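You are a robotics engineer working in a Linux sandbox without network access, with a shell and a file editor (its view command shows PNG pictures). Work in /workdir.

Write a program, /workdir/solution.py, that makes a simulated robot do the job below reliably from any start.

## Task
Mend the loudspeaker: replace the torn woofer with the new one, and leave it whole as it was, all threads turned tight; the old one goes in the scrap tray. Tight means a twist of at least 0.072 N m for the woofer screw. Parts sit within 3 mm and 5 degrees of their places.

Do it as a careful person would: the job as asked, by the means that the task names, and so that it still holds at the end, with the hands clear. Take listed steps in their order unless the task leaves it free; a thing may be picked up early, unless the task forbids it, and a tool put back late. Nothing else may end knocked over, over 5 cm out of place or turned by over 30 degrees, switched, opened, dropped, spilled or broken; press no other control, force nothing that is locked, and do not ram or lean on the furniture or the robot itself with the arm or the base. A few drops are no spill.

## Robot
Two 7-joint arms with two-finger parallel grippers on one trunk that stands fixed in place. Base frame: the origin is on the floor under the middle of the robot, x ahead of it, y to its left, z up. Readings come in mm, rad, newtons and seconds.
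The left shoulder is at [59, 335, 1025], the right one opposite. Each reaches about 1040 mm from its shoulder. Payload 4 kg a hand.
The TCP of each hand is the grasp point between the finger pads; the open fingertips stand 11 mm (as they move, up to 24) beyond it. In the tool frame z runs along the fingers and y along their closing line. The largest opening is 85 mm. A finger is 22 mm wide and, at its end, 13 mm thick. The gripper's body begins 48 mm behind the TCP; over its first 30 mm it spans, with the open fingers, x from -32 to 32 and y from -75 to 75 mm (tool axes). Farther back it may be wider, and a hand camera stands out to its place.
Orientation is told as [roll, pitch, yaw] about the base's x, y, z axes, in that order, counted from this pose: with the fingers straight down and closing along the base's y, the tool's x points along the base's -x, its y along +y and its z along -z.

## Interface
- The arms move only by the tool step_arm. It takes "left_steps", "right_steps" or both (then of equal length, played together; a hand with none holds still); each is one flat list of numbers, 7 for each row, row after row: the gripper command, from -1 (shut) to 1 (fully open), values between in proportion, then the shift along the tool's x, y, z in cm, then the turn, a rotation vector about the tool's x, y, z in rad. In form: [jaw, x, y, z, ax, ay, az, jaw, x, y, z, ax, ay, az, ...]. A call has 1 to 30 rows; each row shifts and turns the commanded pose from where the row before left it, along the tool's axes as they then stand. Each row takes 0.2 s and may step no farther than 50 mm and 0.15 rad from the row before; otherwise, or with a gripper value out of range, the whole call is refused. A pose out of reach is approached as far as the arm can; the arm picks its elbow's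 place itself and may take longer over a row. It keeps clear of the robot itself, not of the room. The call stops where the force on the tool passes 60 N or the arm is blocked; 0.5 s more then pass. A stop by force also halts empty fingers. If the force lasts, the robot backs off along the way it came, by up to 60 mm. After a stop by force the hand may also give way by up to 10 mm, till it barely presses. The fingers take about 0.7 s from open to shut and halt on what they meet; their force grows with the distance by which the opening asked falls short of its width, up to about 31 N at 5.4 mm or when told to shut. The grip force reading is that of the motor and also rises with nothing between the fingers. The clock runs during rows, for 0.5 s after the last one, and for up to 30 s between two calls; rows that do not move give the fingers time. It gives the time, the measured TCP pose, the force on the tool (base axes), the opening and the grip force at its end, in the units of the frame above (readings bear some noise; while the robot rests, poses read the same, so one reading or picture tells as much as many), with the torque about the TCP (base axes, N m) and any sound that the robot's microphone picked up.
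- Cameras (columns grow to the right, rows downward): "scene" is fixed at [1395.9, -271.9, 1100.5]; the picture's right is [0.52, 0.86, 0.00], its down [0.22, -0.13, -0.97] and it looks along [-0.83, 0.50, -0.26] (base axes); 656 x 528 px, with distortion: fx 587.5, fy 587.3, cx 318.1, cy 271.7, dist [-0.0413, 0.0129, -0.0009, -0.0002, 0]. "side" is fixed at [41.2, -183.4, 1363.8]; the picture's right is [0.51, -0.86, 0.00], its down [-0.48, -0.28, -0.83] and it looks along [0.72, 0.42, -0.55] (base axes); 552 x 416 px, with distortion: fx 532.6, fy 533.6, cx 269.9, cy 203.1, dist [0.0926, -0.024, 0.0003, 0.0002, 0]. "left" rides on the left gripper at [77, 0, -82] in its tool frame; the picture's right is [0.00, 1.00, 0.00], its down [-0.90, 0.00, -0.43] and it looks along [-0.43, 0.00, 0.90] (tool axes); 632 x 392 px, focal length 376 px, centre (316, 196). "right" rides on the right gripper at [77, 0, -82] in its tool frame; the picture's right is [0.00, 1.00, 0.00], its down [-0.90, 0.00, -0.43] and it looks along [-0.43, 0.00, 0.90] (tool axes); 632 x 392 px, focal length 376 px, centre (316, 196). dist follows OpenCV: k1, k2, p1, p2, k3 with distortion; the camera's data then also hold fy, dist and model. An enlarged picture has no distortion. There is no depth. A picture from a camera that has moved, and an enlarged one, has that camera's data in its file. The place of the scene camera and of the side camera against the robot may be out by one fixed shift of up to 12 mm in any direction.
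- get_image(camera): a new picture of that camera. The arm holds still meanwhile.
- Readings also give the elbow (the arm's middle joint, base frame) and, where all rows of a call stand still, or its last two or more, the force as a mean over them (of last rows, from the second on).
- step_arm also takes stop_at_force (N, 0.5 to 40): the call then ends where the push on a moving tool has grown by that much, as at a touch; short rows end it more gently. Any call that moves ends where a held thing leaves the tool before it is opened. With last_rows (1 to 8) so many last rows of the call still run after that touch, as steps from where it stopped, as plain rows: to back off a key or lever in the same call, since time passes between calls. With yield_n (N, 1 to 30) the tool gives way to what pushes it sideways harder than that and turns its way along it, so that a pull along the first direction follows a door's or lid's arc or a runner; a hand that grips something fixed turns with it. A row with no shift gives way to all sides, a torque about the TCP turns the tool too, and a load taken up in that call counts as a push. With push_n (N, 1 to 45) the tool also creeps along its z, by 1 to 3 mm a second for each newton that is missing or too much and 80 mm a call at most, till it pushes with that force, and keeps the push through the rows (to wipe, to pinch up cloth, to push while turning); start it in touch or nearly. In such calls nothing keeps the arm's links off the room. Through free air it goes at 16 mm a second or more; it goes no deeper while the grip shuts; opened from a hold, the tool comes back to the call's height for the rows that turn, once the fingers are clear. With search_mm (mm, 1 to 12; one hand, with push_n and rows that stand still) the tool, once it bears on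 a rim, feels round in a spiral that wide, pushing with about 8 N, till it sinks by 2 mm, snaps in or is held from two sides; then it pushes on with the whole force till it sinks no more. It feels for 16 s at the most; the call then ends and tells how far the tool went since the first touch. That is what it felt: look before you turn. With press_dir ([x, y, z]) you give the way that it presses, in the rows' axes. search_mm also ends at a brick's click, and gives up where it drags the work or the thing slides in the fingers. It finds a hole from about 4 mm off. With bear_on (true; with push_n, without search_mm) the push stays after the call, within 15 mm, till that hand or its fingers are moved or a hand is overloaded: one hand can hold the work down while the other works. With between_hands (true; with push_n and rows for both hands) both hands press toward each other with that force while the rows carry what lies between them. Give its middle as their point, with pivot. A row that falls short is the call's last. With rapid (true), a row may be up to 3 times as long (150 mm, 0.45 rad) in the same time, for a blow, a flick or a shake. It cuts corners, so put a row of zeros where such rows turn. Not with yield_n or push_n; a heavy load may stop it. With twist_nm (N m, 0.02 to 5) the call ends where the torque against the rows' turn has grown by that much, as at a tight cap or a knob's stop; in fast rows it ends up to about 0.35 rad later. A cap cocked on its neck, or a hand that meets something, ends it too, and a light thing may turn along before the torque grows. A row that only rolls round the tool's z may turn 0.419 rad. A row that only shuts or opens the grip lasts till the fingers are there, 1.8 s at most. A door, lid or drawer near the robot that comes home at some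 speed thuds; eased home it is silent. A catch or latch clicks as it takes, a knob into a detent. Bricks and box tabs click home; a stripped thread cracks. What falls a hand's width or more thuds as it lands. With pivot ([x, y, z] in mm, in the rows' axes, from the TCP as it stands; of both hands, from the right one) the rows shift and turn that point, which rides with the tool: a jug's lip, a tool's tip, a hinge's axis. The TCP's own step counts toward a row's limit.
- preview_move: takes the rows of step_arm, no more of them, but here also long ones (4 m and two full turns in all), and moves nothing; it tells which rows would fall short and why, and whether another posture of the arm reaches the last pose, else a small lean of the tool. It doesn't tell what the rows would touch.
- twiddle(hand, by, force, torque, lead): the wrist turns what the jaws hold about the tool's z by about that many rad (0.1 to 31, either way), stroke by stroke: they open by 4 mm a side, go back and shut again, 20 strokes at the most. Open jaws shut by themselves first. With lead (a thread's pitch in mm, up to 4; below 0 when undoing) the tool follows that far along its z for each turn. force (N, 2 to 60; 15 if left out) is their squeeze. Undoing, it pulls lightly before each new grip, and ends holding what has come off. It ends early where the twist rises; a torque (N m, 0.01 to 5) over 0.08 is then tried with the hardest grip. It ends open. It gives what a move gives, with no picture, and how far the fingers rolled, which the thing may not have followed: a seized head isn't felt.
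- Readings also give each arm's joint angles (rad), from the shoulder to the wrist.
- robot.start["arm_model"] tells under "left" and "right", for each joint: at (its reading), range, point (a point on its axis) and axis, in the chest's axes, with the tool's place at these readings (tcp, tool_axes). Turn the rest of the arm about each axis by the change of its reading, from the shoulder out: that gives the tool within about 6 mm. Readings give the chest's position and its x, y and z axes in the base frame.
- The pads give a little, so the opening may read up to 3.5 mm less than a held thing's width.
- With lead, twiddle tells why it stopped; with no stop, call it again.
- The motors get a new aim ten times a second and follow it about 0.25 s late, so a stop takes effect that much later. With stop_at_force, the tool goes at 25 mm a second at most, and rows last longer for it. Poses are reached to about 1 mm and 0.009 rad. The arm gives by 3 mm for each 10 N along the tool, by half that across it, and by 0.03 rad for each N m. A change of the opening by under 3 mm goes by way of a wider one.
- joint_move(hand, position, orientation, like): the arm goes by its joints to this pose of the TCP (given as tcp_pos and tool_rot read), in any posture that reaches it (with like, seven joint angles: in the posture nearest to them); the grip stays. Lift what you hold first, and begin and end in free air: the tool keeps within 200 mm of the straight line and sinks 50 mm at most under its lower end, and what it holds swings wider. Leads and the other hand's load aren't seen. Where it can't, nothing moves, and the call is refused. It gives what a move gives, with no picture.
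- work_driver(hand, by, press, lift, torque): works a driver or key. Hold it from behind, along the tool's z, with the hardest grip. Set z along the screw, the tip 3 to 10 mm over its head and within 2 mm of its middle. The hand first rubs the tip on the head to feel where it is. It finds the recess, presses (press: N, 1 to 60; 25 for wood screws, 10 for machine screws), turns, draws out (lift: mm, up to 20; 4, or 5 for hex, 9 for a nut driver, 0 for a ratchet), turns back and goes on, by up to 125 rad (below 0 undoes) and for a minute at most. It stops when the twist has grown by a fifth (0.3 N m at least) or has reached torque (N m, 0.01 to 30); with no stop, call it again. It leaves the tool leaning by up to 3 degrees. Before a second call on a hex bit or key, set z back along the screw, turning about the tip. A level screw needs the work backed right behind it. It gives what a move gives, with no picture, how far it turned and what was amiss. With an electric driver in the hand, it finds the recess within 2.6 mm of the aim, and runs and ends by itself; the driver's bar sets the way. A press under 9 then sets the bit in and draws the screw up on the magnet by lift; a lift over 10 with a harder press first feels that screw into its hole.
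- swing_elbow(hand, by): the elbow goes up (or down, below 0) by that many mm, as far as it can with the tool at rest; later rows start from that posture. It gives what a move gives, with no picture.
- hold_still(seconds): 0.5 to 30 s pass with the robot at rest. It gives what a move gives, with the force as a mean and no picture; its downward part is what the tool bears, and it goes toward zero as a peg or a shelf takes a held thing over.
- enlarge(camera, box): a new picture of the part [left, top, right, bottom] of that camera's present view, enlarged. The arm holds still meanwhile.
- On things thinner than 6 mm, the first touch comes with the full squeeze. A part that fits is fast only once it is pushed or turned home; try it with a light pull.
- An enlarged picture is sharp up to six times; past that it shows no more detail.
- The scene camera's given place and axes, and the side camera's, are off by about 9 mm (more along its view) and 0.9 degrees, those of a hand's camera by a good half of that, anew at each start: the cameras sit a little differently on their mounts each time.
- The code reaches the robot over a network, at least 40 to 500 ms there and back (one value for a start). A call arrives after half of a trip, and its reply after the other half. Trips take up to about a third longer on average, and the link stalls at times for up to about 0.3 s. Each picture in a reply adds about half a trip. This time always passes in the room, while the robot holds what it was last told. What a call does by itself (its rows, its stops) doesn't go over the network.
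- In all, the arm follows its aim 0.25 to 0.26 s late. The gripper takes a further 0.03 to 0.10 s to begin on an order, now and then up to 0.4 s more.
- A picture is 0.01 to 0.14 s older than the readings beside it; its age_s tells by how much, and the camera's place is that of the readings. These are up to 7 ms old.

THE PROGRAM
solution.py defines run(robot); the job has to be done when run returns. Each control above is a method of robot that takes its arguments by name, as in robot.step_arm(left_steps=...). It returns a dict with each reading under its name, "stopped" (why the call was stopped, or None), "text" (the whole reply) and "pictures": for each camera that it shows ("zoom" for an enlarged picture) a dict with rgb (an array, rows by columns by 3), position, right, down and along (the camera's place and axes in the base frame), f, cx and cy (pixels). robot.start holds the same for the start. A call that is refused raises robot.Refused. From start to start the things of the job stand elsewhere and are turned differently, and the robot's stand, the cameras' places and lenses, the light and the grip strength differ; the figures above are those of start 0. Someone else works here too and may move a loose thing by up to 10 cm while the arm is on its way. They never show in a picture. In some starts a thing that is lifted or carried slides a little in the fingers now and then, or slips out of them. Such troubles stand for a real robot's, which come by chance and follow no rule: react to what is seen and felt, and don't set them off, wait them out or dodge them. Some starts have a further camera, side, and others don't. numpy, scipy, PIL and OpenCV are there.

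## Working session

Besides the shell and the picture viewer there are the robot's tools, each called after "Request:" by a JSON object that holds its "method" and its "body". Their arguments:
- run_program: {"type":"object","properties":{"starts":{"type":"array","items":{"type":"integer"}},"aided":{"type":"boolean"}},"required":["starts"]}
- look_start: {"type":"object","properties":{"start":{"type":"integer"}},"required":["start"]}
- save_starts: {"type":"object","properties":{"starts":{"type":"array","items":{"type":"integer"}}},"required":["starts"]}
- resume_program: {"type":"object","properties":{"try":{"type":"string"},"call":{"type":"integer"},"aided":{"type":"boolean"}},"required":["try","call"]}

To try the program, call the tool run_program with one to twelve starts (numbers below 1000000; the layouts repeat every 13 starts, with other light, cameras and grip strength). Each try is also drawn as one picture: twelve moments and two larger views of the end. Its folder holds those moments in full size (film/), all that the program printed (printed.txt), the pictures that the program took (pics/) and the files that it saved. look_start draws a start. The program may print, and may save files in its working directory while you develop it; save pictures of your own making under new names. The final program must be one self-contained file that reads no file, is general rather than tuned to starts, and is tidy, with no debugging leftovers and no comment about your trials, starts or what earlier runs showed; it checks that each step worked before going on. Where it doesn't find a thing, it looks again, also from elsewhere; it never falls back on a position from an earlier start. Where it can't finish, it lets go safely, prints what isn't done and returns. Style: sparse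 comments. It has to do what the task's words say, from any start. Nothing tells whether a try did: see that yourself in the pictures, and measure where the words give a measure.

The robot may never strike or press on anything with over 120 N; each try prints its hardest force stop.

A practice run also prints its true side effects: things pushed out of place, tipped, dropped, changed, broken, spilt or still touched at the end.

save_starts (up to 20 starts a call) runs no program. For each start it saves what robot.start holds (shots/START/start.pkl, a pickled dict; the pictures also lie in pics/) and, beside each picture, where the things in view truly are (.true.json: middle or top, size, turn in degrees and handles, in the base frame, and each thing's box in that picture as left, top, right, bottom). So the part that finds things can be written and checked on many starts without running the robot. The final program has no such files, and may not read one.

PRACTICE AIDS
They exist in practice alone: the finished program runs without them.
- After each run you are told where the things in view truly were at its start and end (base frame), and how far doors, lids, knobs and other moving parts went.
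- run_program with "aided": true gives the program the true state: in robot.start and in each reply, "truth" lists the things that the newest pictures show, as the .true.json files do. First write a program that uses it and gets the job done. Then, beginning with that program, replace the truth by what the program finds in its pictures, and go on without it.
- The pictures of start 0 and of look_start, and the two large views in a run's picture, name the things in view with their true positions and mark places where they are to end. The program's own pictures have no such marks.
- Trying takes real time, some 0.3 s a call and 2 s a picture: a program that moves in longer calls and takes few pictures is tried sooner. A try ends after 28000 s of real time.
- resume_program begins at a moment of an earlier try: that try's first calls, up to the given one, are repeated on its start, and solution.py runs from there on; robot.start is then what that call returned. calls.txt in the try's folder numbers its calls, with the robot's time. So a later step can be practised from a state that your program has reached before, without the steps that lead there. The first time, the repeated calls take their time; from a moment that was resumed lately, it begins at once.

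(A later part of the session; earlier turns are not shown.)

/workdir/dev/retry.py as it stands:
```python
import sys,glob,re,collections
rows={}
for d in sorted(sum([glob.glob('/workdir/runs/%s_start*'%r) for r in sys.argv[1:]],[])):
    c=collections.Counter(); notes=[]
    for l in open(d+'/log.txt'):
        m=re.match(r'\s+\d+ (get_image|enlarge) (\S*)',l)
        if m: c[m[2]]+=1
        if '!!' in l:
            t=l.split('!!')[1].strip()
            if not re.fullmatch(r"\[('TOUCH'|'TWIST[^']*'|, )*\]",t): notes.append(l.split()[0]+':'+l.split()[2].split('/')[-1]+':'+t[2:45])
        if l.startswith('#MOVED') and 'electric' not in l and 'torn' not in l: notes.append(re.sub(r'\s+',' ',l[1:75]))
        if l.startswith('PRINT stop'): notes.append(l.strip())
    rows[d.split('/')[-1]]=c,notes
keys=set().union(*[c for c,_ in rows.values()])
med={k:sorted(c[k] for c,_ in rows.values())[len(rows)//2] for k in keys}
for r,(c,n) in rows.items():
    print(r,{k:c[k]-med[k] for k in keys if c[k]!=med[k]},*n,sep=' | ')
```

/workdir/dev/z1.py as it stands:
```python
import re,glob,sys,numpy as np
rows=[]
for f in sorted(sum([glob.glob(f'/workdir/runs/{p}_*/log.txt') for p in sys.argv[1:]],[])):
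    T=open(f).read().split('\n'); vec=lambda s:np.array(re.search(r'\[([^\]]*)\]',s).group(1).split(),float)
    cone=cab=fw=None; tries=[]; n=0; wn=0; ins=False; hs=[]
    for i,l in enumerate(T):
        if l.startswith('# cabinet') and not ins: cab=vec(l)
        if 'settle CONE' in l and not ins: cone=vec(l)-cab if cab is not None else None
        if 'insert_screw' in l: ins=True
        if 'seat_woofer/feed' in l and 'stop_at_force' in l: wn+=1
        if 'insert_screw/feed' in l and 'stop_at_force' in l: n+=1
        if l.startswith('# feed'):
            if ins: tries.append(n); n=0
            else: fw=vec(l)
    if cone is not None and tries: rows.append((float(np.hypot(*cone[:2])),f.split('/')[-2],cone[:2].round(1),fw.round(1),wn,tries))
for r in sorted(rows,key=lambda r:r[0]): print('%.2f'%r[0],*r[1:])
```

Request:
{"method": "run_program", "body": {"starts": [173,182,183,184,185,186,187,188,189,190,191,192]}}

```text
start 173: the program ran to its end; ended at 666 s after 388 calls; force stops 0; side effects: none; picture: runs/061_start173/film.png
truly, at the start (base frame, mm): spare loudspeaker middle [633.0, 41.0, 806.0], turned -10.0 degrees; new woofer middle [409.0, -37.0, 773.0], turned -136.0 degrees; woofer screw middle [581.0, -30.0, 867.0], turned -10.0 degrees; woofer screw middle [594.0, 47.0, 867.0], turned -10.0 degrees; woofer screw middle [658.0, -43.0, 867.0], turned -10.0 degrees; woofer screw middle [671.0, 34.0, 867.0], turned -10.0 degrees; torn woofer middle [626.0, 2.0, 853.0], turned -10.0 degrees; scrap tray top [835.0, -25.0, 744.0], turned 0.0 degrees; electric cross screwdriver middle [380.0, 166.0, 899.0], turned -2.0 degrees; cross screwdriver middle [463.0, 161.0, 841.0], turned -2.0 degrees; way bar (green end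 pushed in: it drives in; red: o middle [380.0, 170.0, 848.0], slid to -5.0 (shut -5.0, open 5.0); electric cross screwdriver shaft middle [380.0, 165.0, 795.0], turned to -0.0 degrees (shut 0.0, open 360.0); tool block middle [422.0, 163.0, 775.0], turned -2.0 degrees
truly, at the end (base frame, mm): spare loudspeaker middle [633.0, 41.0, 806.0], turned -10.0 degrees; new woofer middle [626.0, 1.0, 853.0], turned -100.0 degrees; woofer screw middle [581.0, -30.0, 867.0], turned 72.0 degrees; woofer screw middle [594.0, 47.0, 867.0], turned -153.0 degrees; woofer screw middle [658.0, -43.0, 867.0], turned -126.0 degrees; woofer screw middle [671.0, 34.0, 867.0], turned -45.0 degrees; torn woofer middle [819.0, -20.0, 777.0], turned -6.0 degrees; electric cross screwdriver middle [380.0, 164.0, 899.0], turned -1.0 degrees; way bar (green end pushed in: it drives in; red: o middle [380.0, 169.0, 848.0], slid to -5.0 (shut -5.0, open 5.0); cross screwdriver middle [462.0, 162.0, 841.0], turned -2.0 degrees; electric cross screwdriver shaft middle [379.0, 164.0, 795.0], turned to 7008.3 degrees (shut 0.0, open 360.0); tool block middle [421.0, 163.0, 775.0], turned -2.0 degrees
truly, parts that move: way bar (green end pushed in: it drives in; red: o slides from -5 (shut) to 5 (open) mm: -5 at the start, -5 to 5 on the way, -5 at the end; electric cross screwdriver shaft turns from 0 (shut) to 360 (open) degrees: -0 at the start, -0.5 to 16074.4 on the way, 7008.3 at the end
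done: the new woofer is in, its screws are tight and the torn one is in the scrap tray

start 182: the program ran to its end; ended at 671 s after 370 calls; force stops 0; side effects: none; picture: runs/061_start182/film.png
truly, at the start (base frame, mm): spare loudspeaker middle [666.0, 184.0, 806.0], turned 2.0 degrees; new woofer middle [462.0, 99.0, 773.0], turned -99.0 degrees; woofer screw middle [630.0, 104.0, 867.0], turned 2.0 degrees; woofer screw middle [627.0, 182.0, 867.0], turned 2.0 degrees; woofer screw middle [708.0, 106.0, 867.0], turned 2.0 degrees; woofer screw middle [705.0, 184.0, 867.0], turned 2.0 degrees; torn woofer middle [667.0, 144.0, 853.0], turned 2.0 degrees; scrap tray top [885.0, 125.0, 744.0], turned 0.0 degrees; electric cross screwdriver middle [426.0, 289.0, 899.0], turned -8.0 degrees; way bar (green end pushed in: it drives in; red: o middle [427.0, 293.0, 848.0], slid to -5.0 (shut -5.0, open 5.0); cross screwdriver middle [509.0, 276.0, 841.0], turned -8.0 degrees; tool block middle [468.0, 282.0, 775.0], turned -8.0 degrees
truly, at the end (base frame, mm): spare loudspeaker middle [665.0, 184.0, 806.0], turned 2.0 degrees; new woofer middle [667.0, 143.0, 853.0], turned -88.0 degrees; woofer screw middle [629.0, 104.0, 867.0], turned 106.0 degrees; woofer screw middle [627.0, 182.0, 867.0], turned 134.0 degrees; woofer screw middle [707.0, 106.0, 867.0], turned 39.0 degrees; woofer screw middle [705.0, 184.0, 867.0], turned -49.0 degrees; torn woofer middle [868.0, 129.0, 777.0], turned 5.0 degrees; scrap tray top [885.0, 125.0, 744.0], turned 0.0 degrees; electric cross screwdriver middle [430.0, 289.0, 899.0], turned -9.0 degrees; way bar (green end pushed in: it drives in; red: o middle [429.0, 294.0, 848.0], slid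 to -5.0 (shut -5.0, open 5.0); cross screwdriver middle [509.0, 276.0, 841.0], turned -8.0 degrees; electric cross screwdriver shaft middle [427.0, 289.0, 795.0], turned to 8747.0 degrees (shut 0.0, open 360.0); tool block middle [469.0, 283.0, 775.0], turned -8.0 degrees; leaflet middle [777.0, 476.0, 873.0], turned 5.0 degrees
truly, parts that move: way bar (green end pushed in: it drives in; red: o slides from -5 (shut) to 5 (open) mm: -5 at the start, -5 to 5 on the way, -5 at the end; electric cross screwdriver shaft turns from 0 (shut) to 360 (open) degrees: -0 at the start, -0 to 17879.9 on the way, 8747 at the end
done: the new woofer is in, its screws are tight and the torn one is in the scrap tray

start 183: the program ran to its end; ended at 672 s after 392 calls; force stops 0; side effects: none; picture: runs/061_start183/film.png
truly, at the start (base frame, mm): spare loudspeaker middle [634.0, 93.0, 806.0], turned 2.0 degrees; new woofer middle [437.0, -4.0, 773.0], turned 90.0 degrees; woofer screw middle [597.0, 13.0, 867.0], turned 2.0 degrees; woofer screw middle [595.0, 91.0, 867.0], turned 2.0 degrees; woofer screw middle [675.0, 15.0, 867.0], turned 2.0 degrees; woofer screw middle [673.0, 93.0, 867.0], turned 2.0 degrees; torn woofer middle [635.0, 53.0, 853.0], turned 2.0 degrees; scrap tray top [835.0, 25.0, 744.0], turned 0.0 degrees; electric cross screwdriver middle [362.0, 232.0, 899.0], turned 5.0 degrees; cross screwdriver middle [445.0, 238.0, 841.0], turned 5.0 degrees; way bar (green end pushed in: it drives in; red: o middle [361.0, 237.0, 848.0], slid to -5.0 (shut -5.0, open 5.0); electric cross screwdriver shaft middle [362.0, 231.0, 795.0], turned to -0.0 degrees (shut 0.0, open 360.0); tool block middle [404.0, 235.0, 775.0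], turned 5.0 degrees
truly, at the end (base frame, mm): spare loudspeaker middle [633.0, 93.0, 806.0], turned 1.0 degrees; new woofer middle [633.0, 53.0, 853.0], turned 91.0 degrees; woofer screw middle [595.0, 14.0, 867.0], turned 13.0 degrees; woofer screw middle [594.0, 92.0, 867.0], turned -59.0 degrees; woofer screw middle [673.0, 15.0, 867.0], turned -23.0 degrees; woofer screw middle [672.0, 93.0, 867.0], turned -150.0 degrees; torn woofer middle [818.0, 31.0, 777.0], turned 5.0 degrees; scrap tray top [835.0, 25.0, 744.0], turned 0.0 degrees; electric cross screwdriver middle [364.0, 234.0, 899.0], turned 5.0 degrees; way bar (green end pushed in: it drives in; red: o middle [362.0, 238.0, 848.0], slid to -5.0 (shut -5.0, open 5.0); cross screwdriver middle [445.0, 239.0, 841.0], turned 5.0 degrees; electric cross screwdriver shaft middle [361.0, 231.0, 795.0], turned to 7575.2 degrees (shut 0.0, open 360.0); tool block middle [404.0, 235.0, 775.0], turned 5.0 degrees
truly, parts that move: way bar (green end pushed in: it drives in; red: o slides from -5 (shut) to 5 (open) mm: -5 at the start, -5 to 5 on the way, -5 at the end; electric cross screwdriver shaft turns from 0 (shut) to 360 (open) degrees: -0 at the start, -0 to 16725.4 on the way, 7575.2 at the end
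done: the new woofer is in, its screws are tight and the torn one is in the scrap tray

start 184: the program ran to its end; ended at 689 s after 397 calls; force stops 0; side effects: none; picture: runs/061_start184/film.png
truly, at the start (base frame, mm): spare loudspeaker middle [627.0, 62.0, 806.0], turned 3.0 degrees; new woofer middle [450.0, 13.0, 773.0], turned 150.0 degrees; woofer screw middle [593.0, -19.0, 867.0], turned 3.0 degrees; woofer screw middle [589.0, 58.0, 867.0], turned 3.0 degrees; woofer screw middle [671.0, -15.0, 867.0], turned 3.0 degrees; woofer screw middle [666.0, 63.0, 867.0], turned 3.0 degrees; torn woofer middle [630.0, 22.0, 853.0], turned 3.0 degrees; scrap tray top [835.0, 25.0, 744.0], turned 0.0 degrees; electric cross screwdriver middle [353.0, 166.0, 899.0], turned 34.0 degrees; cross screwdriver middle [423.0, 211.0, 841.0], turned 34.0 degrees; electric cross screwdriver shaft middle [353.0, 165.0, 795.0], turned to -0.0 degrees (shut 0.0, open 360.0); tool block middle [388.0, 188.0, 775.0], turned 34.0 degrees
truly, at the end (base frame, mm): spare loudspeaker middle [626.0, 62.0, 806.0], turned 3.0 degrees; new woofer middle [628.0, 21.0, 853.0], turned -177.0 degrees; torn woofer middle [818.0, 31.0, 777.0], turned 11.0 degrees; scrap tray top [835.0, 25.0, 744.0], turned 0.0 degrees; electric cross screwdriver middle [355.0, 165.0, 899.0], turned 34.0 degrees; way bar (green end pushed in: it drives in; red: o middle [351.0, 169.0, 849.0], slid to -5.0 (shut -5.0, open 5.0); cross screwdriver middle [422.0, 211.0, 841.0], turned 33.0 degrees; electric cross screwdriver shaft middle [352.0, 165.0, 795.0], turned to 7429.9 degrees (shut 0.0, open 360.0); tool block middle [388.0, 189.0, 775.0], turned 33.0 degrees
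truly, parts that move: electric cross screwdriver shaft turns from 0 (shut) to 360 (open) degrees: -0 at the start, -0 to 16561.5 on the way, 7429.9 at the end; way bar (green end pushed in: it drives in; red: o slides from -5 (shut) to 5 (open) mm: -5 at the start, -5 to 5 on the way, -5 at the end
done: the new woofer is in, its screws are tight and the torn one is in the scrap tray

start 185: the program ran to its end; ended at 631 s after 382 calls; force stops 0; side effects: none; picture: runs/061_start185/film.png
truly, at the start (base frame, mm): spare loudspeaker middle [682.0, 142.0, 806.0], turned 0.0 degrees; new woofer middle [503.0, 65.0, 773.0], turned -152.0 degrees; woofer screw middle [643.0, 63.0, 867.0], turned 0.0 degrees; woofer screw middle [643.0, 141.0, 867.0], turned 0.0 degrees; woofer screw middle [721.0, 63.0, 867.0], turned 0.0 degrees; woofer screw middle [721.0, 141.0, 867.0], turned 0.0 degrees; torn woofer middle [682.0, 102.0, 853.0], turned 0.0 degrees; scrap tray top [885.0, 75.0, 744.0], turned 0.0 degrees; electric cross screwdriver middle [439.0, 231.0, 899.0], turned 22.0 degrees; cross screwdriver middle [517.0, 261.0, 841.0], turned 22.0 degrees; way bar (green end pushed in: it drives in; red: o middle [438.0, 236.0, 848.0], slid to -5.0 (shut -5.0, open 5.0); electric cross screwdriver shaft middle [439.0, 231.0, 795.0], turned to -0.0 degrees (shut 0.0, open 360.0); tool block middle [479.0, 246.0, 775.0], turned 22.0 degrees; leaflet middle [826.0, 439.0, 873.0], turned 6.0 degrees
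truly, at the end (base frame, mm): spare loudspeaker middle [681.0, 142.0, 806.0], turned -1.0 degrees; new woofer middle [681.0, 102.0, 853.0], turned 179.0 degrees; woofer screw middle [641.0, 64.0, 867.0], turned -127.0 degrees; woofer screw middle [642.0, 142.0, 867.0], turned -51.0 degrees; woofer screw middle [719.0, 63.0, 867.0], turned -71.0 degrees; woofer screw middle [720.0, 141.0, 867.0], turned -109.0 degrees; torn woofer middle [869.0, 82.0, 777.0], turned 2.0 degrees; scrap tray top [885.0, 75.0, 744.0], turned 0.0 degrees; electric cross screwdriver middle [442.0, 229.0, 899.0], turned 22.0 degrees; way bar (green end pushed in: it drives in; red: o middle [439.0, 234.0, 849.0], slid to -5.0 (shut -5.0, open 5.0); cross screwdriver middle [518.0, 260.0, 841.0], turned 22.0 degrees; electric cross screwdriver shaft middle [440.0, 230.0, 795.0], turned to 7346.0 degrees (shut 0.0, open 360.0); tool block middle [479.0, 246.0, 775.0], turned 22.0 degrees
truly, parts that move: way bar (green end pushed in: it drives in; red: o slides from -5 (shut) to 5 (open) mm: -5 at the start, -5 to 5 on the way, -5 at the end; electric cross screwdriver shaft turns from 0 (shut) to 360 (open) degrees: -0 at the start, -0.3 to 16644.9 on the way, 7346 at the end
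done: the new woofer is in, its screws are tight and the torn one is in the scrap tray

start 186: the program ran to its end; ended at 618 s after 364 calls; force stops 0; side effects: none; picture: runs/061_start186/film.png
truly, at the start (base frame, mm): spare loudspeaker middle [633.0, 41.0, 806.0], turned -10.0 degrees; new woofer middle [409.0, -37.0, 773.0], turned -136.0 degrees; woofer screw middle [581.0, -30.0, 867.0], turned -10.0 degrees; woofer screw middle [594.0, 47.0, 867.0], turned -10.0 degrees; woofer screw middle [658.0, -43.0, 867.0], turned -10.0 degrees; woofer screw middle [671.0, 34.0, 867.0], turned -10.0 degrees; torn woofer middle [626.0, 2.0, 853.0], turned -10.0 degrees; scrap tray top [835.0, -25.0, 744.0], turned 0.0 degrees; electric cross screwdriver middle [380.0, 166.0, 899.0], turned -2.0 degrees; cross screwdriver middle [463.0, 161.0, 841.0], turned -2.0 degrees; way bar (green end pushed in: it drives in; red: o middle [380.0, 170.0, 848.0], slid to -5.0 (shut -5.0, open 5.0); electric cross screwdriver shaft middle [380.0, 165.0, 795.0], turned to -0.0 degrees (shut 0.0, open 360.0); tool block middle [422.0, 163.0, 775.0], turned -2.0 degrees
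truly, at the end (base frame, mm): spare loudspeaker middle [632.0, 41.0, 806.0], turned -10.0 degrees; new woofer middle [625.0, 2.0, 853.0], turned -100.0 degrees; woofer screw middle [579.0, -30.0, 867.0], turned 94.0 degrees; woofer screw middle [656.0, -43.0, 867.0], turned 175.0 degrees; torn woofer middle [819.0, -19.0, 777.0], turned -8.0 degrees; scrap tray top [835.0, -25.0, 744.0], turned 0.0 degrees; electric cross screwdriver middle [382.0, 166.0, 899.0], turned -2.0 degrees; way bar (green end pushed in: it drives in; red: o middle [382.0, 170.0, 848.0], slid to -5.0 (shut -5.0, open 5.0); cross screwdriver middle [465.0, 161.0, 841.0], turned -2.0 degrees; electric cross screwdriver shaft middle [380.0, 165.0, 795.0], turned to 7661.6 degrees (shut 0.0, open 360.0); tool block middle [423.0, 163.0, 775.0], turned -2.0 degrees
truly, parts that move: way bar (green end pushed in: it drives in; red: o slides from -5 (shut) to 5 (open) mm: -5 at the start, -5 to 5 on the way, -5 at the end; electric cross screwdriver shaft turns from 0 (shut) to 360 (open) degrees: -0 at the start, -0 to 16762.8 on the way, 7661.6 at the end
done: the new woofer is in, its screws are tight and the torn one is in the scrap tray

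start 187: the program ran to its end; ended at 612 s after 381 calls; force stops 0; side effects: none; picture: runs/061_start187/film.png
truly, at the start (base frame, mm): spare loudspeaker middle [567.0, -24.0, 806.0], turned -2.0 degrees; new woofer middle [325.0, -67.0, 773.0], turned -56.0 degrees; woofer screw middle [526.0, -102.0, 867.0], turned -2.0 degrees; woofer screw middle [528.0, -24.0, 867.0], turned -2.0 degrees; woofer screw middle [604.0, -105.0, 867.0], turned -2.0 degrees; woofer screw middle [606.0, -27.0, 867.0], turned -2.0 degrees; torn woofer middle [566.0, -64.0, 853.0], turned -2.0 degrees; scrap tray top [785.0, -75.0, 744.0], turned 0.0 degrees; electric cross screwdriver middle [302.0, 128.0, 899.0], turned -22.0 degrees; cross screwdriver middle [379.0, 96.0, 841.0], turned -22.0 degrees; way bar (green end pushed in: it drives in; red: o middle [304.0, 133.0, 848.0], slid to -5.0 (shut -5.0, open 5.0); electric cross screwdriver shaft middle [302.0, 128.0, 795.0], turned to -0.0 degrees (shut 0.0, open 360.0); tool block middle [341.0, 112.0, 775.0], turned -22.0 degrees; leaflet middle [692.0, 236.0, 873.0], turned -7.0 degrees
truly, at the end (base frame, mm): spare loudspeaker middle [566.0, -25.0, 806.0], turned -2.0 degrees; new woofer middle [565.0, -65.0, 853.0], turned -92.0 degrees; woofer screw middle [524.0, -102.0, 867.0], turned -109.0 degrees; woofer screw middle [527.0, -24.0, 867.0], turned 56.0 degrees; woofer screw middle [602.0, -105.0, 867.0], turned -39.0 degrees; woofer screw middle [605.0, -27.0, 867.0], turned -114.0 degrees; torn woofer middle [770.0, -69.0, 777.0], turned 8.0 degrees; scrap tray top [785.0, -75.0, 744.0], turned 0.0 degrees; electric cross screwdriver middle [299.0, 127.0, 899.0], turned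 -22.0 degrees; way bar (green end pushed in: it drives in; red: o middle [302.0, 132.0, 849.0], slid to -5.0 (shut -5.0, open 5.0); cross screwdriver middle [379.0, 97.0, 841.0], turned -22.0 degrees; electric cross screwdriver shaft middle [301.0, 128.0, 795.0], turned to 6296.9 degrees (shut 0.0, open 360.0); tool block middle [341.0, 112.0, 775.0], turned -22.0 degrees
truly, parts that move: way bar (green end pushed in: it drives in; red: o slides from -5 (shut) to 5 (open) mm: -5 at the start, -5 to 5 on the way, -5 at the end; electric cross screwdriver shaft turns from 0 (shut) to 360 (open) degrees: -0 at the start, -0 to 15357.2 on the way, 6296.9 at the end
done: the new woofer is in, its screws are tight and the torn one is in the scrap tray

start 188: the program ran to its end; ended at 794 s after 424 calls; force stops 0; side effects: none; picture: runs/061_start188/film.png
truly, at the start (base frame, mm): spare loudspeaker middle [639.0, 80.0, 806.0], turned 0.0 degrees; new woofer middle [441.0, 21.0, 773.0], turned -177.0 degrees; woofer screw middle [600.0, 1.0, 867.0], turned 0.0 degrees; woofer screw middle [600.0, 79.0, 867.0], turned 0.0 degrees; woofer screw middle [678.0, 1.0, 867.0], turned 0.0 degrees; woofer screw middle [678.0, 79.0, 867.0], turned 0.0 degrees; torn woofer middle [639.0, 40.0, 853.0], turned 0.0 degrees; scrap tray top [835.0, 25.0, 744.0], turned 0.0 degrees; electric cross screwdriver middle [379.0, 214.0, 899.0], turned -16.0 degrees; cross screwdriver middle [459.0, 191.0, 841.0], turned -16.0 degrees; way bar (green end pushed in: it drives in; red: o middle [380.0, 219.0, 848.0], slid to -5.0 (shut -5.0, open 5.0); electric cross screwdriver shaft middle [378.0, 214.0, 795.0], turned to -0.0 degrees (shut 0.0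, open 360.0); tool block middle [419.0, 202.0, 775.0], turned -16.0 degrees
truly, at the end (base frame, mm): spare loudspeaker middle [638.0, 79.0, 806.0], turned 0.0 degrees; new woofer middle [638.0, 39.0, 853.0], turned 180.0 degrees; woofer screw middle [599.0, 0.0, 867.0], turned 97.0 degrees; woofer screw middle [677.0, 0.0, 867.0], turned 172.0 degrees; woofer screw middle [677.0, 78.0, 867.0], turned 26.0 degrees; torn woofer middle [819.0, 31.0, 777.0], turned 5.0 degrees; scrap tray top [835.0, 25.0, 744.0], turned 0.0 degrees; electric cross screwdriver middle [376.0, 212.0, 899.0], turned -15.0 degrees; way bar (green end pushed in: it drives in; red: o middle [378.0, 217.0, 849.0], slid to -5.0 (shut -5.0, open 5.0); cross screwdriver middle [459.0, 191.0, 841.0], turned -16.0 degrees; electric cross screwdriver shaft middle [378.0, 213.0, 795.0], turned to 8379.4 degrees (shut 0.0, open 360.0); tool block middle [419.0, 202.0, 775.0], turned -16.0 degrees
truly, parts that move: way bar (green end pushed in: it drives in; red: o slides from -5 (shut) to 5 (open) mm: -5 at the start, -5 to 5 on the way, -5 at the end; electric cross screwdriver shaft turns from 0 (shut) to 360 (open) degrees: -0 at the start, -0.4 to 17532.5 on the way, 8379.4 at the end
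done: the new woofer is in, its screws are tight and the torn one is in the scrap tray

start 189: the program ran to its end; ended at 631 s after 403 calls; force stops 0; side effects: none; picture: runs/061_start189/film.png
truly, at the start (base frame, mm): spare loudspeaker middle [628.0, 111.0, 806.0], turned -5.0 degrees; new woofer middle [397.0, 51.0, 773.0], turned -85.0 degrees; woofer screw middle [583.0, 35.0, 867.0], turned -5.0 degrees; woofer screw middle [589.0, 113.0, 867.0], turned -5.0 degrees; woofer screw middle [660.0, 29.0, 867.0], turned -5.0 degrees; woofer screw middle [667.0, 107.0, 867.0], turned -5.0 degrees; torn woofer middle [625.0, 71.0, 853.0], turned -5.0 degrees; scrap tray top [835.0, 75.0, 744.0], turned 0.0 degrees; electric cross screwdriver middle [362.0, 248.0, 899.0], turned -14.0 degrees; cross screwdriver middle [443.0, 227.0, 841.0], turned -14.0 degrees; way bar (green end pushed in: it drives in; red: o middle [363.0, 252.0, 848.0], slid to -5.0 (shut -5.0, open 5.0); electric cross screwdriver shaft middle [362.0, 247.0, 795.0], turned to -0.0 degrees (shut 0.0, open 360.0); tool block middle [403.0, 237.0, 775.0], turned -14.0 degrees
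truly, at the end (base frame, mm): spare loudspeaker middle [628.0, 110.0, 806.0], turned -5.0 degrees; new woofer middle [625.0, 70.0, 853.0], turned -95.0 degrees; woofer screw middle [582.0, 35.0, 867.0], turned -144.0 degrees; woofer screw middle [589.0, 113.0, 867.0], turned -120.0 degrees; woofer screw middle [660.0, 28.0, 867.0], turned -115.0 degrees; woofer screw middle [667.0, 106.0, 867.0], turned 143.0 degrees; torn woofer middle [818.0, 81.0, 777.0], turned -1.0 degrees; scrap tray top [835.0, 75.0, 744.0], turned 0.0 degrees; electric cross screwdriver middle [365.0, 249.0, 899.0], turned -14.0 degrees; way bar (green end pushed in: it drives in; red: o middle [365.0, 253.0, 848.0], slid to -5.0 (shut -5.0, open 5.0); cross screwdriver middle [444.0, 227.0, 841.0], turned -14.0 degrees; electric cross screwdriver shaft middle [363.0, 248.0, 795.0], turned to 6009.4 degrees (shut 0.0, open 360.0); tool block middle [404.0, 237.0, 775.0], turned -14.0 degrees
truly, parts that move: way bar (green end pushed in: it drives in; red: o slides from -5 (shut) to 5 (open) mm: -5 at the start, -5 to 5 on the way, -5 at the end; electric cross screwdriver shaft turns from 0 (shut) to 360 (open) degrees: -0 at the start, -0 to 15311.4 on the way, 6009.4 at the end
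done: the new woofer is in, its screws are tight and the torn one is in the scrap tray

start 190: the program ran to its end; ended at 735 s after 398 calls; force stops 0; side effects: none; picture: runs/061_start190/film.png
truly, at the start (base frame, mm): spare loudspeaker middle [634.0, 77.0, 806.0], turned -10.0 degrees; new woofer middle [408.0, 4.0, 773.0], turned 174.0 degrees; woofer screw middle [583.0, 5.0, 867.0], turned -10.0 degrees; woofer screw middle [596.0, 82.0, 867.0], turned -10.0 degrees; woofer screw middle [660.0, -8.0, 867.0], turned -10.0 degrees; woofer screw middle [673.0, 69.0, 867.0], turned -10.0 degrees; torn woofer middle [628.0, 37.0, 853.0], turned -10.0 degrees; scrap tray top [835.0, 25.0, 744.0], turned 0.0 degrees; electric cross screwdriver middle [376.0, 206.0, 899.0], turned 26.0 degrees; cross screwdriver middle [451.0, 242.0, 841.0], turned 26.0 degrees; way bar (green end pushed in: it drives in; red: o middle [374.0, 210.0, 848.0], slid to -5.0 (shut -5.0, open 5.0); electric cross screwdriver shaft middle [376.0, 205.0, 795.0], turned to -0.0 degrees (shut 0.0, open 360.0); tool block middle [414.0, 224.0, 775.0], turned 26.0 degrees; leaflet middle [759.0, 353.0, 873.0], turned -8.0 degrees
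truly, at the end (base frame, mm): spare loudspeaker middle [633.0, 77.0, 806.0], turned -10.0 degrees; new woofer middle [626.0, 37.0, 853.0], turned 170.0 degrees; woofer screw middle [581.0, 6.0, 867.0], turned -62.0 degrees; woofer screw middle [595.0, 83.0, 867.0], turned 101.0 degrees; woofer screw middle [658.0, -8.0, 867.0], turned 157.0 degrees; woofer screw middle [672.0, 69.0, 867.0], turned 130.0 degrees; torn woofer middle [817.0, 31.0, 777.0], turned -5.0 degrees; scrap tray top [835.0, 25.0, 744.0], turned 0.0 degrees; electric cross screwdriver middle [377.0, 206.0, 899.0], turned 26.0 degrees; way bar (green end pushed in: it drives in; red: o middle [375.0, 210.0, 848.0], slid to -5.0 (shut -5.0, open 5.0); cross screwdriver middle [452.0, 242.0, 841.0], turned 26.0 degrees; electric cross screwdriver shaft middle [377.0, 205.0, 795.0], turned to 7824.5 degrees (shut 0.0, open 360.0); tool block middle [415.0, 224.0, 775.0], turned 26.0 degrees
truly, parts that move: way bar (green end pushed in: it drives in; red: o slides from -5 (shut) to 5 (open) mm: -5 at the start, -5 to 5 on the way, -5 at the end; electric cross screwdriver shaft turns from 0 (shut) to 360 (open) degrees: -0 at the start, -0 to 17021.3 on the way, 7824.5 at the end
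done: the new woofer is in, its screws are tight and the torn one is in the scrap tray

start 191: the program ran to its end; ended at 662 s after 367 calls; force stops 0; side effects: none; picture: runs/061_start191/film.png
truly, at the start (base frame, mm): spare loudspeaker middle [640.0, 227.0, 806.0], turned -5.0 degrees; new woofer middle [401.0, 87.0, 773.0], turned 69.0 degrees; woofer screw middle [594.0, 152.0, 867.0], turned -5.0 degrees; woofer screw middle [601.0, 229.0, 867.0], turned -5.0 degrees; woofer screw middle [672.0, 145.0, 867.0], turned -5.0 degrees; woofer screw middle [679.0, 222.0, 867.0], turned -5.0 degrees; torn woofer middle [637.0, 187.0, 853.0], turned -5.0 degrees; scrap tray top [835.0, 125.0, 744.0], turned 0.0 degrees; electric cross screwdriver middle [345.0, 206.0, 899.0], turned -1.0 degrees; cross screwdriver middle [429.0, 204.0, 841.0], turned -1.0 degrees; way bar (green end pushed in: it drives in; red: o middle [345.0, 211.0, 848.0], slid to -5.0 (shut -5.0, open 5.0); electric cross screwdriver shaft middle [345.0, 205.0, 795.0], turned to -0.0 degrees (shut 0.0, open 360.0); tool block middle [388.0, 204.0, 775.0], turned -1.0 degrees; leaflet middle [672.0, 508.0, 873.0], turned 11.0 degrees
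truly, at the end (base frame, mm): spare loudspeaker middle [640.0, 226.0, 806.0], turned -5.0 degrees; new woofer middle [636.0, 186.0, 853.0], turned 85.0 degrees; woofer screw middle [593.0, 151.0, 867.0], turned -120.0 degrees; woofer screw middle [671.0, 144.0, 867.0], turned 37.0 degrees; woofer screw middle [678.0, 221.0, 867.0], turned 96.0 degrees; torn woofer middle [818.0, 129.0, 777.0], turned -5.0 degrees; scrap tray top [835.0, 125.0, 744.0], turned 0.0 degrees; electric cross screwdriver middle [346.0, 207.0, 899.0], turned -1.0 degrees; way bar (green end pushed in: it drives in; red: o middle [346.0, 212.0, 848.0], slid to -5.0 (shut -5.0, open 5.0); cross screwdriver middle [431.0, 205.0, 841.0], turned -1.0 degrees; electric cross screwdriver shaft middle [345.0, 207.0, 795.0], turned to 7380.2 degrees (shut 0.0, open 360.0); tool block middle [387.0, 205.0, 775.0], turned -1.0 degrees
truly, parts that move: way bar (green end pushed in: it drives in; red: o slides from -5 (shut) to 5 (open) mm: -5 at the start, -5 to 5 on the way, -5 at the end; electric cross screwdriver shaft turns from 0 (shut) to 360 (open) degrees: -0 at the start, -0.2 to 16796.9 on the way, 7380.2 at the end
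done: the new woofer is in, its screws are tight and the torn one is in the scrap tray

start 192: the program ran to its end; ended at 882 s after 449 calls; force stops 0; side effects: none; picture: runs/061_start192/film.png
truly, at the start (base frame, mm): spare loudspeaker middle [634.0, 25.0, 806.0], turned 10.0 degrees; new woofer middle [376.0, -28.0, 773.0], turned -70.0 degrees; woofer screw middle [610.0, -60.0, 867.0], turned 10.0 degrees; woofer screw middle [596.0, 17.0, 867.0], turned 10.0 degrees; woofer screw middle [687.0, -46.0, 867.0], turned 10.0 degrees; woofer screw middle [673.0, 31.0, 867.0], turned 10.0 degrees; torn woofer middle [641.0, -15.0, 853.0], turned 10.0 degrees; scrap tray top [835.0, -25.0, 744.0], turned 0.0 degrees; electric cross screwdriver middle [379.0, 178.0, 899.0], turned -16.0 degrees; cross screwdriver middle [459.0, 154.0, 841.0], turned -16.0 degrees; way bar (green end pushed in: it drives in; red: o middle [380.0, 183.0, 848.0], slid to -5.0 (shut -5.0, open 5.0); electric cross screwdriver shaft middle [379.0, 178.0, 795.0], turned to -0.0 degrees (shut 0.0, open 360.0); tool block middle [419.0, 166.0, 775.0], turned -16.0 degrees
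truly, at the end (base frame, mm): spare loudspeaker middle [633.0, 25.0, 806.0], turned 9.0 degrees; new woofer middle [639.0, -15.0, 853.0], turned -80.0 degrees; woofer screw middle [607.0, -60.0, 867.0], turned -37.0 degrees; woofer screw middle [594.0, 17.0, 867.0], turned 87.0 degrees; woofer screw middle [684.0, -47.0, 867.0], turned 38.0 degrees; woofer screw middle [671.0, 30.0, 867.0], turned -82.0 degrees; torn woofer middle [819.0, -18.0, 777.0], turned 17.0 degrees; scrap tray top [835.0, -25.0, 744.0], turned 0.0 degrees; electric cross screwdriver middle [380.0, 178.0, 899.0], turned -15.0 degrees; way bar (green end pushed in: it drives in; red: o middle [381.0, 183.0, 848.0], slid to -5.0 (shut -5.0, open 5.0); cross screwdriver middle [459.0, 155.0, 841.0], turned -16.0 degrees; electric cross screwdriver shaft middle [379.0, 178.0, 795.0], turned to 8159.3 degrees (shut 0.0, open 360.0); tool block middle [420.0, 166.0, 775.0], turned -16.0 degrees
truly, parts that move: way bar (green end pushed in: it drives in; red: o slides from -5 (shut) to 5 (open) mm: -5 at the start, -5 to 5 on the way, -5 at the end; electric cross screwdriver shaft turns from 0 (shut) to 360 (open) degrees: -0 at the start, -0.2 to 17609.5 on the way, 8159.3 at the end
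done: the new woofer is in, its screws are tight and the torn one is in the scrap tray
```

```bash
cd /workdir && ls && ls runs | tail -15 && wc -l src/*.py && cat dev/build.sh
```

```text
dev
pics
runs
shots
solution.py
src
src_driver
src_fingers
src_v37
src_v42
src_v45
src_v49
src_v52
src_v56
src_v59
src_v61
start0
view
060_start349
060_start350
060_start351
061_start173
061_start182
061_start183
061_start184
061_start185
061_start186
061_start187
061_start188
061_start189
061_start190
061_start191
061_start192
  102 src/a_geo.py
  197 src/b_vis.py
  129 src/c_arm.py
  840 src/d_job.py
 1268 total
#!/bin/bash
cd /workdir
cat src/[a-z]_*.py > solution.py
[ "$1" = debug ] && cat dev/shim.py >> solution.py
[ -n "$2" ] && cat "$2" >> solution.py
python -c "import runpy; runpy.run_path('solution.py')" && wc -l solution.py
```

```bash
cd /workdir && python dev/retry.py 061 2>&1 | cut -c1-220 | head -50; python dev/z1.py 061 2>&1 | cut -c1-200 | head -30
```

```text
061_start173 | {} | 316:set_way:heard: click'] | 376:set_way:heard: click']
061_start182 | {} | 298:set_way:heard: click'] | 358:set_way:heard: click']
061_start183 | {} | 320:set_way:heard: click'] | 380:set_way:heard: click']
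061_start184 | {} | 324:set_way:heard: click'] | 385:set_way:heard: click']
061_start185 | {} | 314:set_way:heard: click'] | 361:dock_driver:the left tool went since the first touch: [ | 370:set_way:heard: click']
061_start186 | {} | 294:set_way:heard: click'] | 352:set_way:heard: click']
061_start187 | {} | 310:set_way:heard: click'] | 369:set_way:heard: click']
061_start188 | {'fit_new_woofer/seat_woofer': 1, 'scrap_old_woofer/scan_for/scan': 1} | 354:set_way:heard: click'] | 412:set_way:heard: click']
061_start189 | {'fit_new_woofer/seat_woofer': 1} | 331:set_way:heard: click'] | 391:set_way:heard: click']
061_start190 | {'fit_new_woofer/lift_woofer': 1} | 328:set_way:heard: click'] | 378:dock_driver:the left tool went since the first touch: [ | 386:set_way:heard: click']
061_start191 | {} | 298:set_way:heard: click'] | 355:set_way:heard: click']
061_start192 | {'park_screw/pick_screw/find_cabinet': 5, 'park_screw/pick_screw/see_heads': 5} | 86:dock_driver:the left tool went since the first touch: [ | 378:set_way:heard: click'] | 437:set_way:heard: click']
0.20 061_start183 [0.  0.2] [-0.  -0.1 -0.3] 1 [1, 1, 1, 1]
0.22 061_start192 [-0.1  0.2] [ 0.   0.  -0.5] 2 [1, 1, 1, 1]
0.24 061_start184 [ 0.2 -0.1] [ 0.6 -0.2 -0.5] 1 [1, 2, 1, 1]
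0.28 061_start187 [0.1 0.3] [ 0.2 -0.2 -0.6] 1 [1, 1, 1, 1]
0.31 061_start190 [0.1 0.3] [ 0.3 -0.2 -0.2] 1 [3, 1, 1, 1]
0.34 061_start185 [0.3 0.2] [ 0.4 -0.2 -0.6] 1 [1, 1, 1, 1]
0.34 061_start188 [-0.3 -0.1] [ 0.4  0.3 -0.3] 10 [1, 1, 1, 1]
0.37 061_start182 [ 0.1 -0.3] [ 0.6 -0.1 -0.5] 1 [1, 1, 1, 1]
0.54 061_start191 [ 0.4 -0.4] [-0.2  0.2 -0.2] 2 [1, 1, 1, 1]
0.57 061_start173 [ 0.  -0.6] [-0.1 -0.6  0.1] 1 [2, 1, 1, 2]
0.62 061_start186 [0.5 0.4] [ 0.7 -0.4 -0.4] 1 [1, 1, 1, 1]
0.67 061_start189 [ 0.6 -0.2] [ 0.1 -0.2 -0.2] 6 [1, 1, 1, 1]
```

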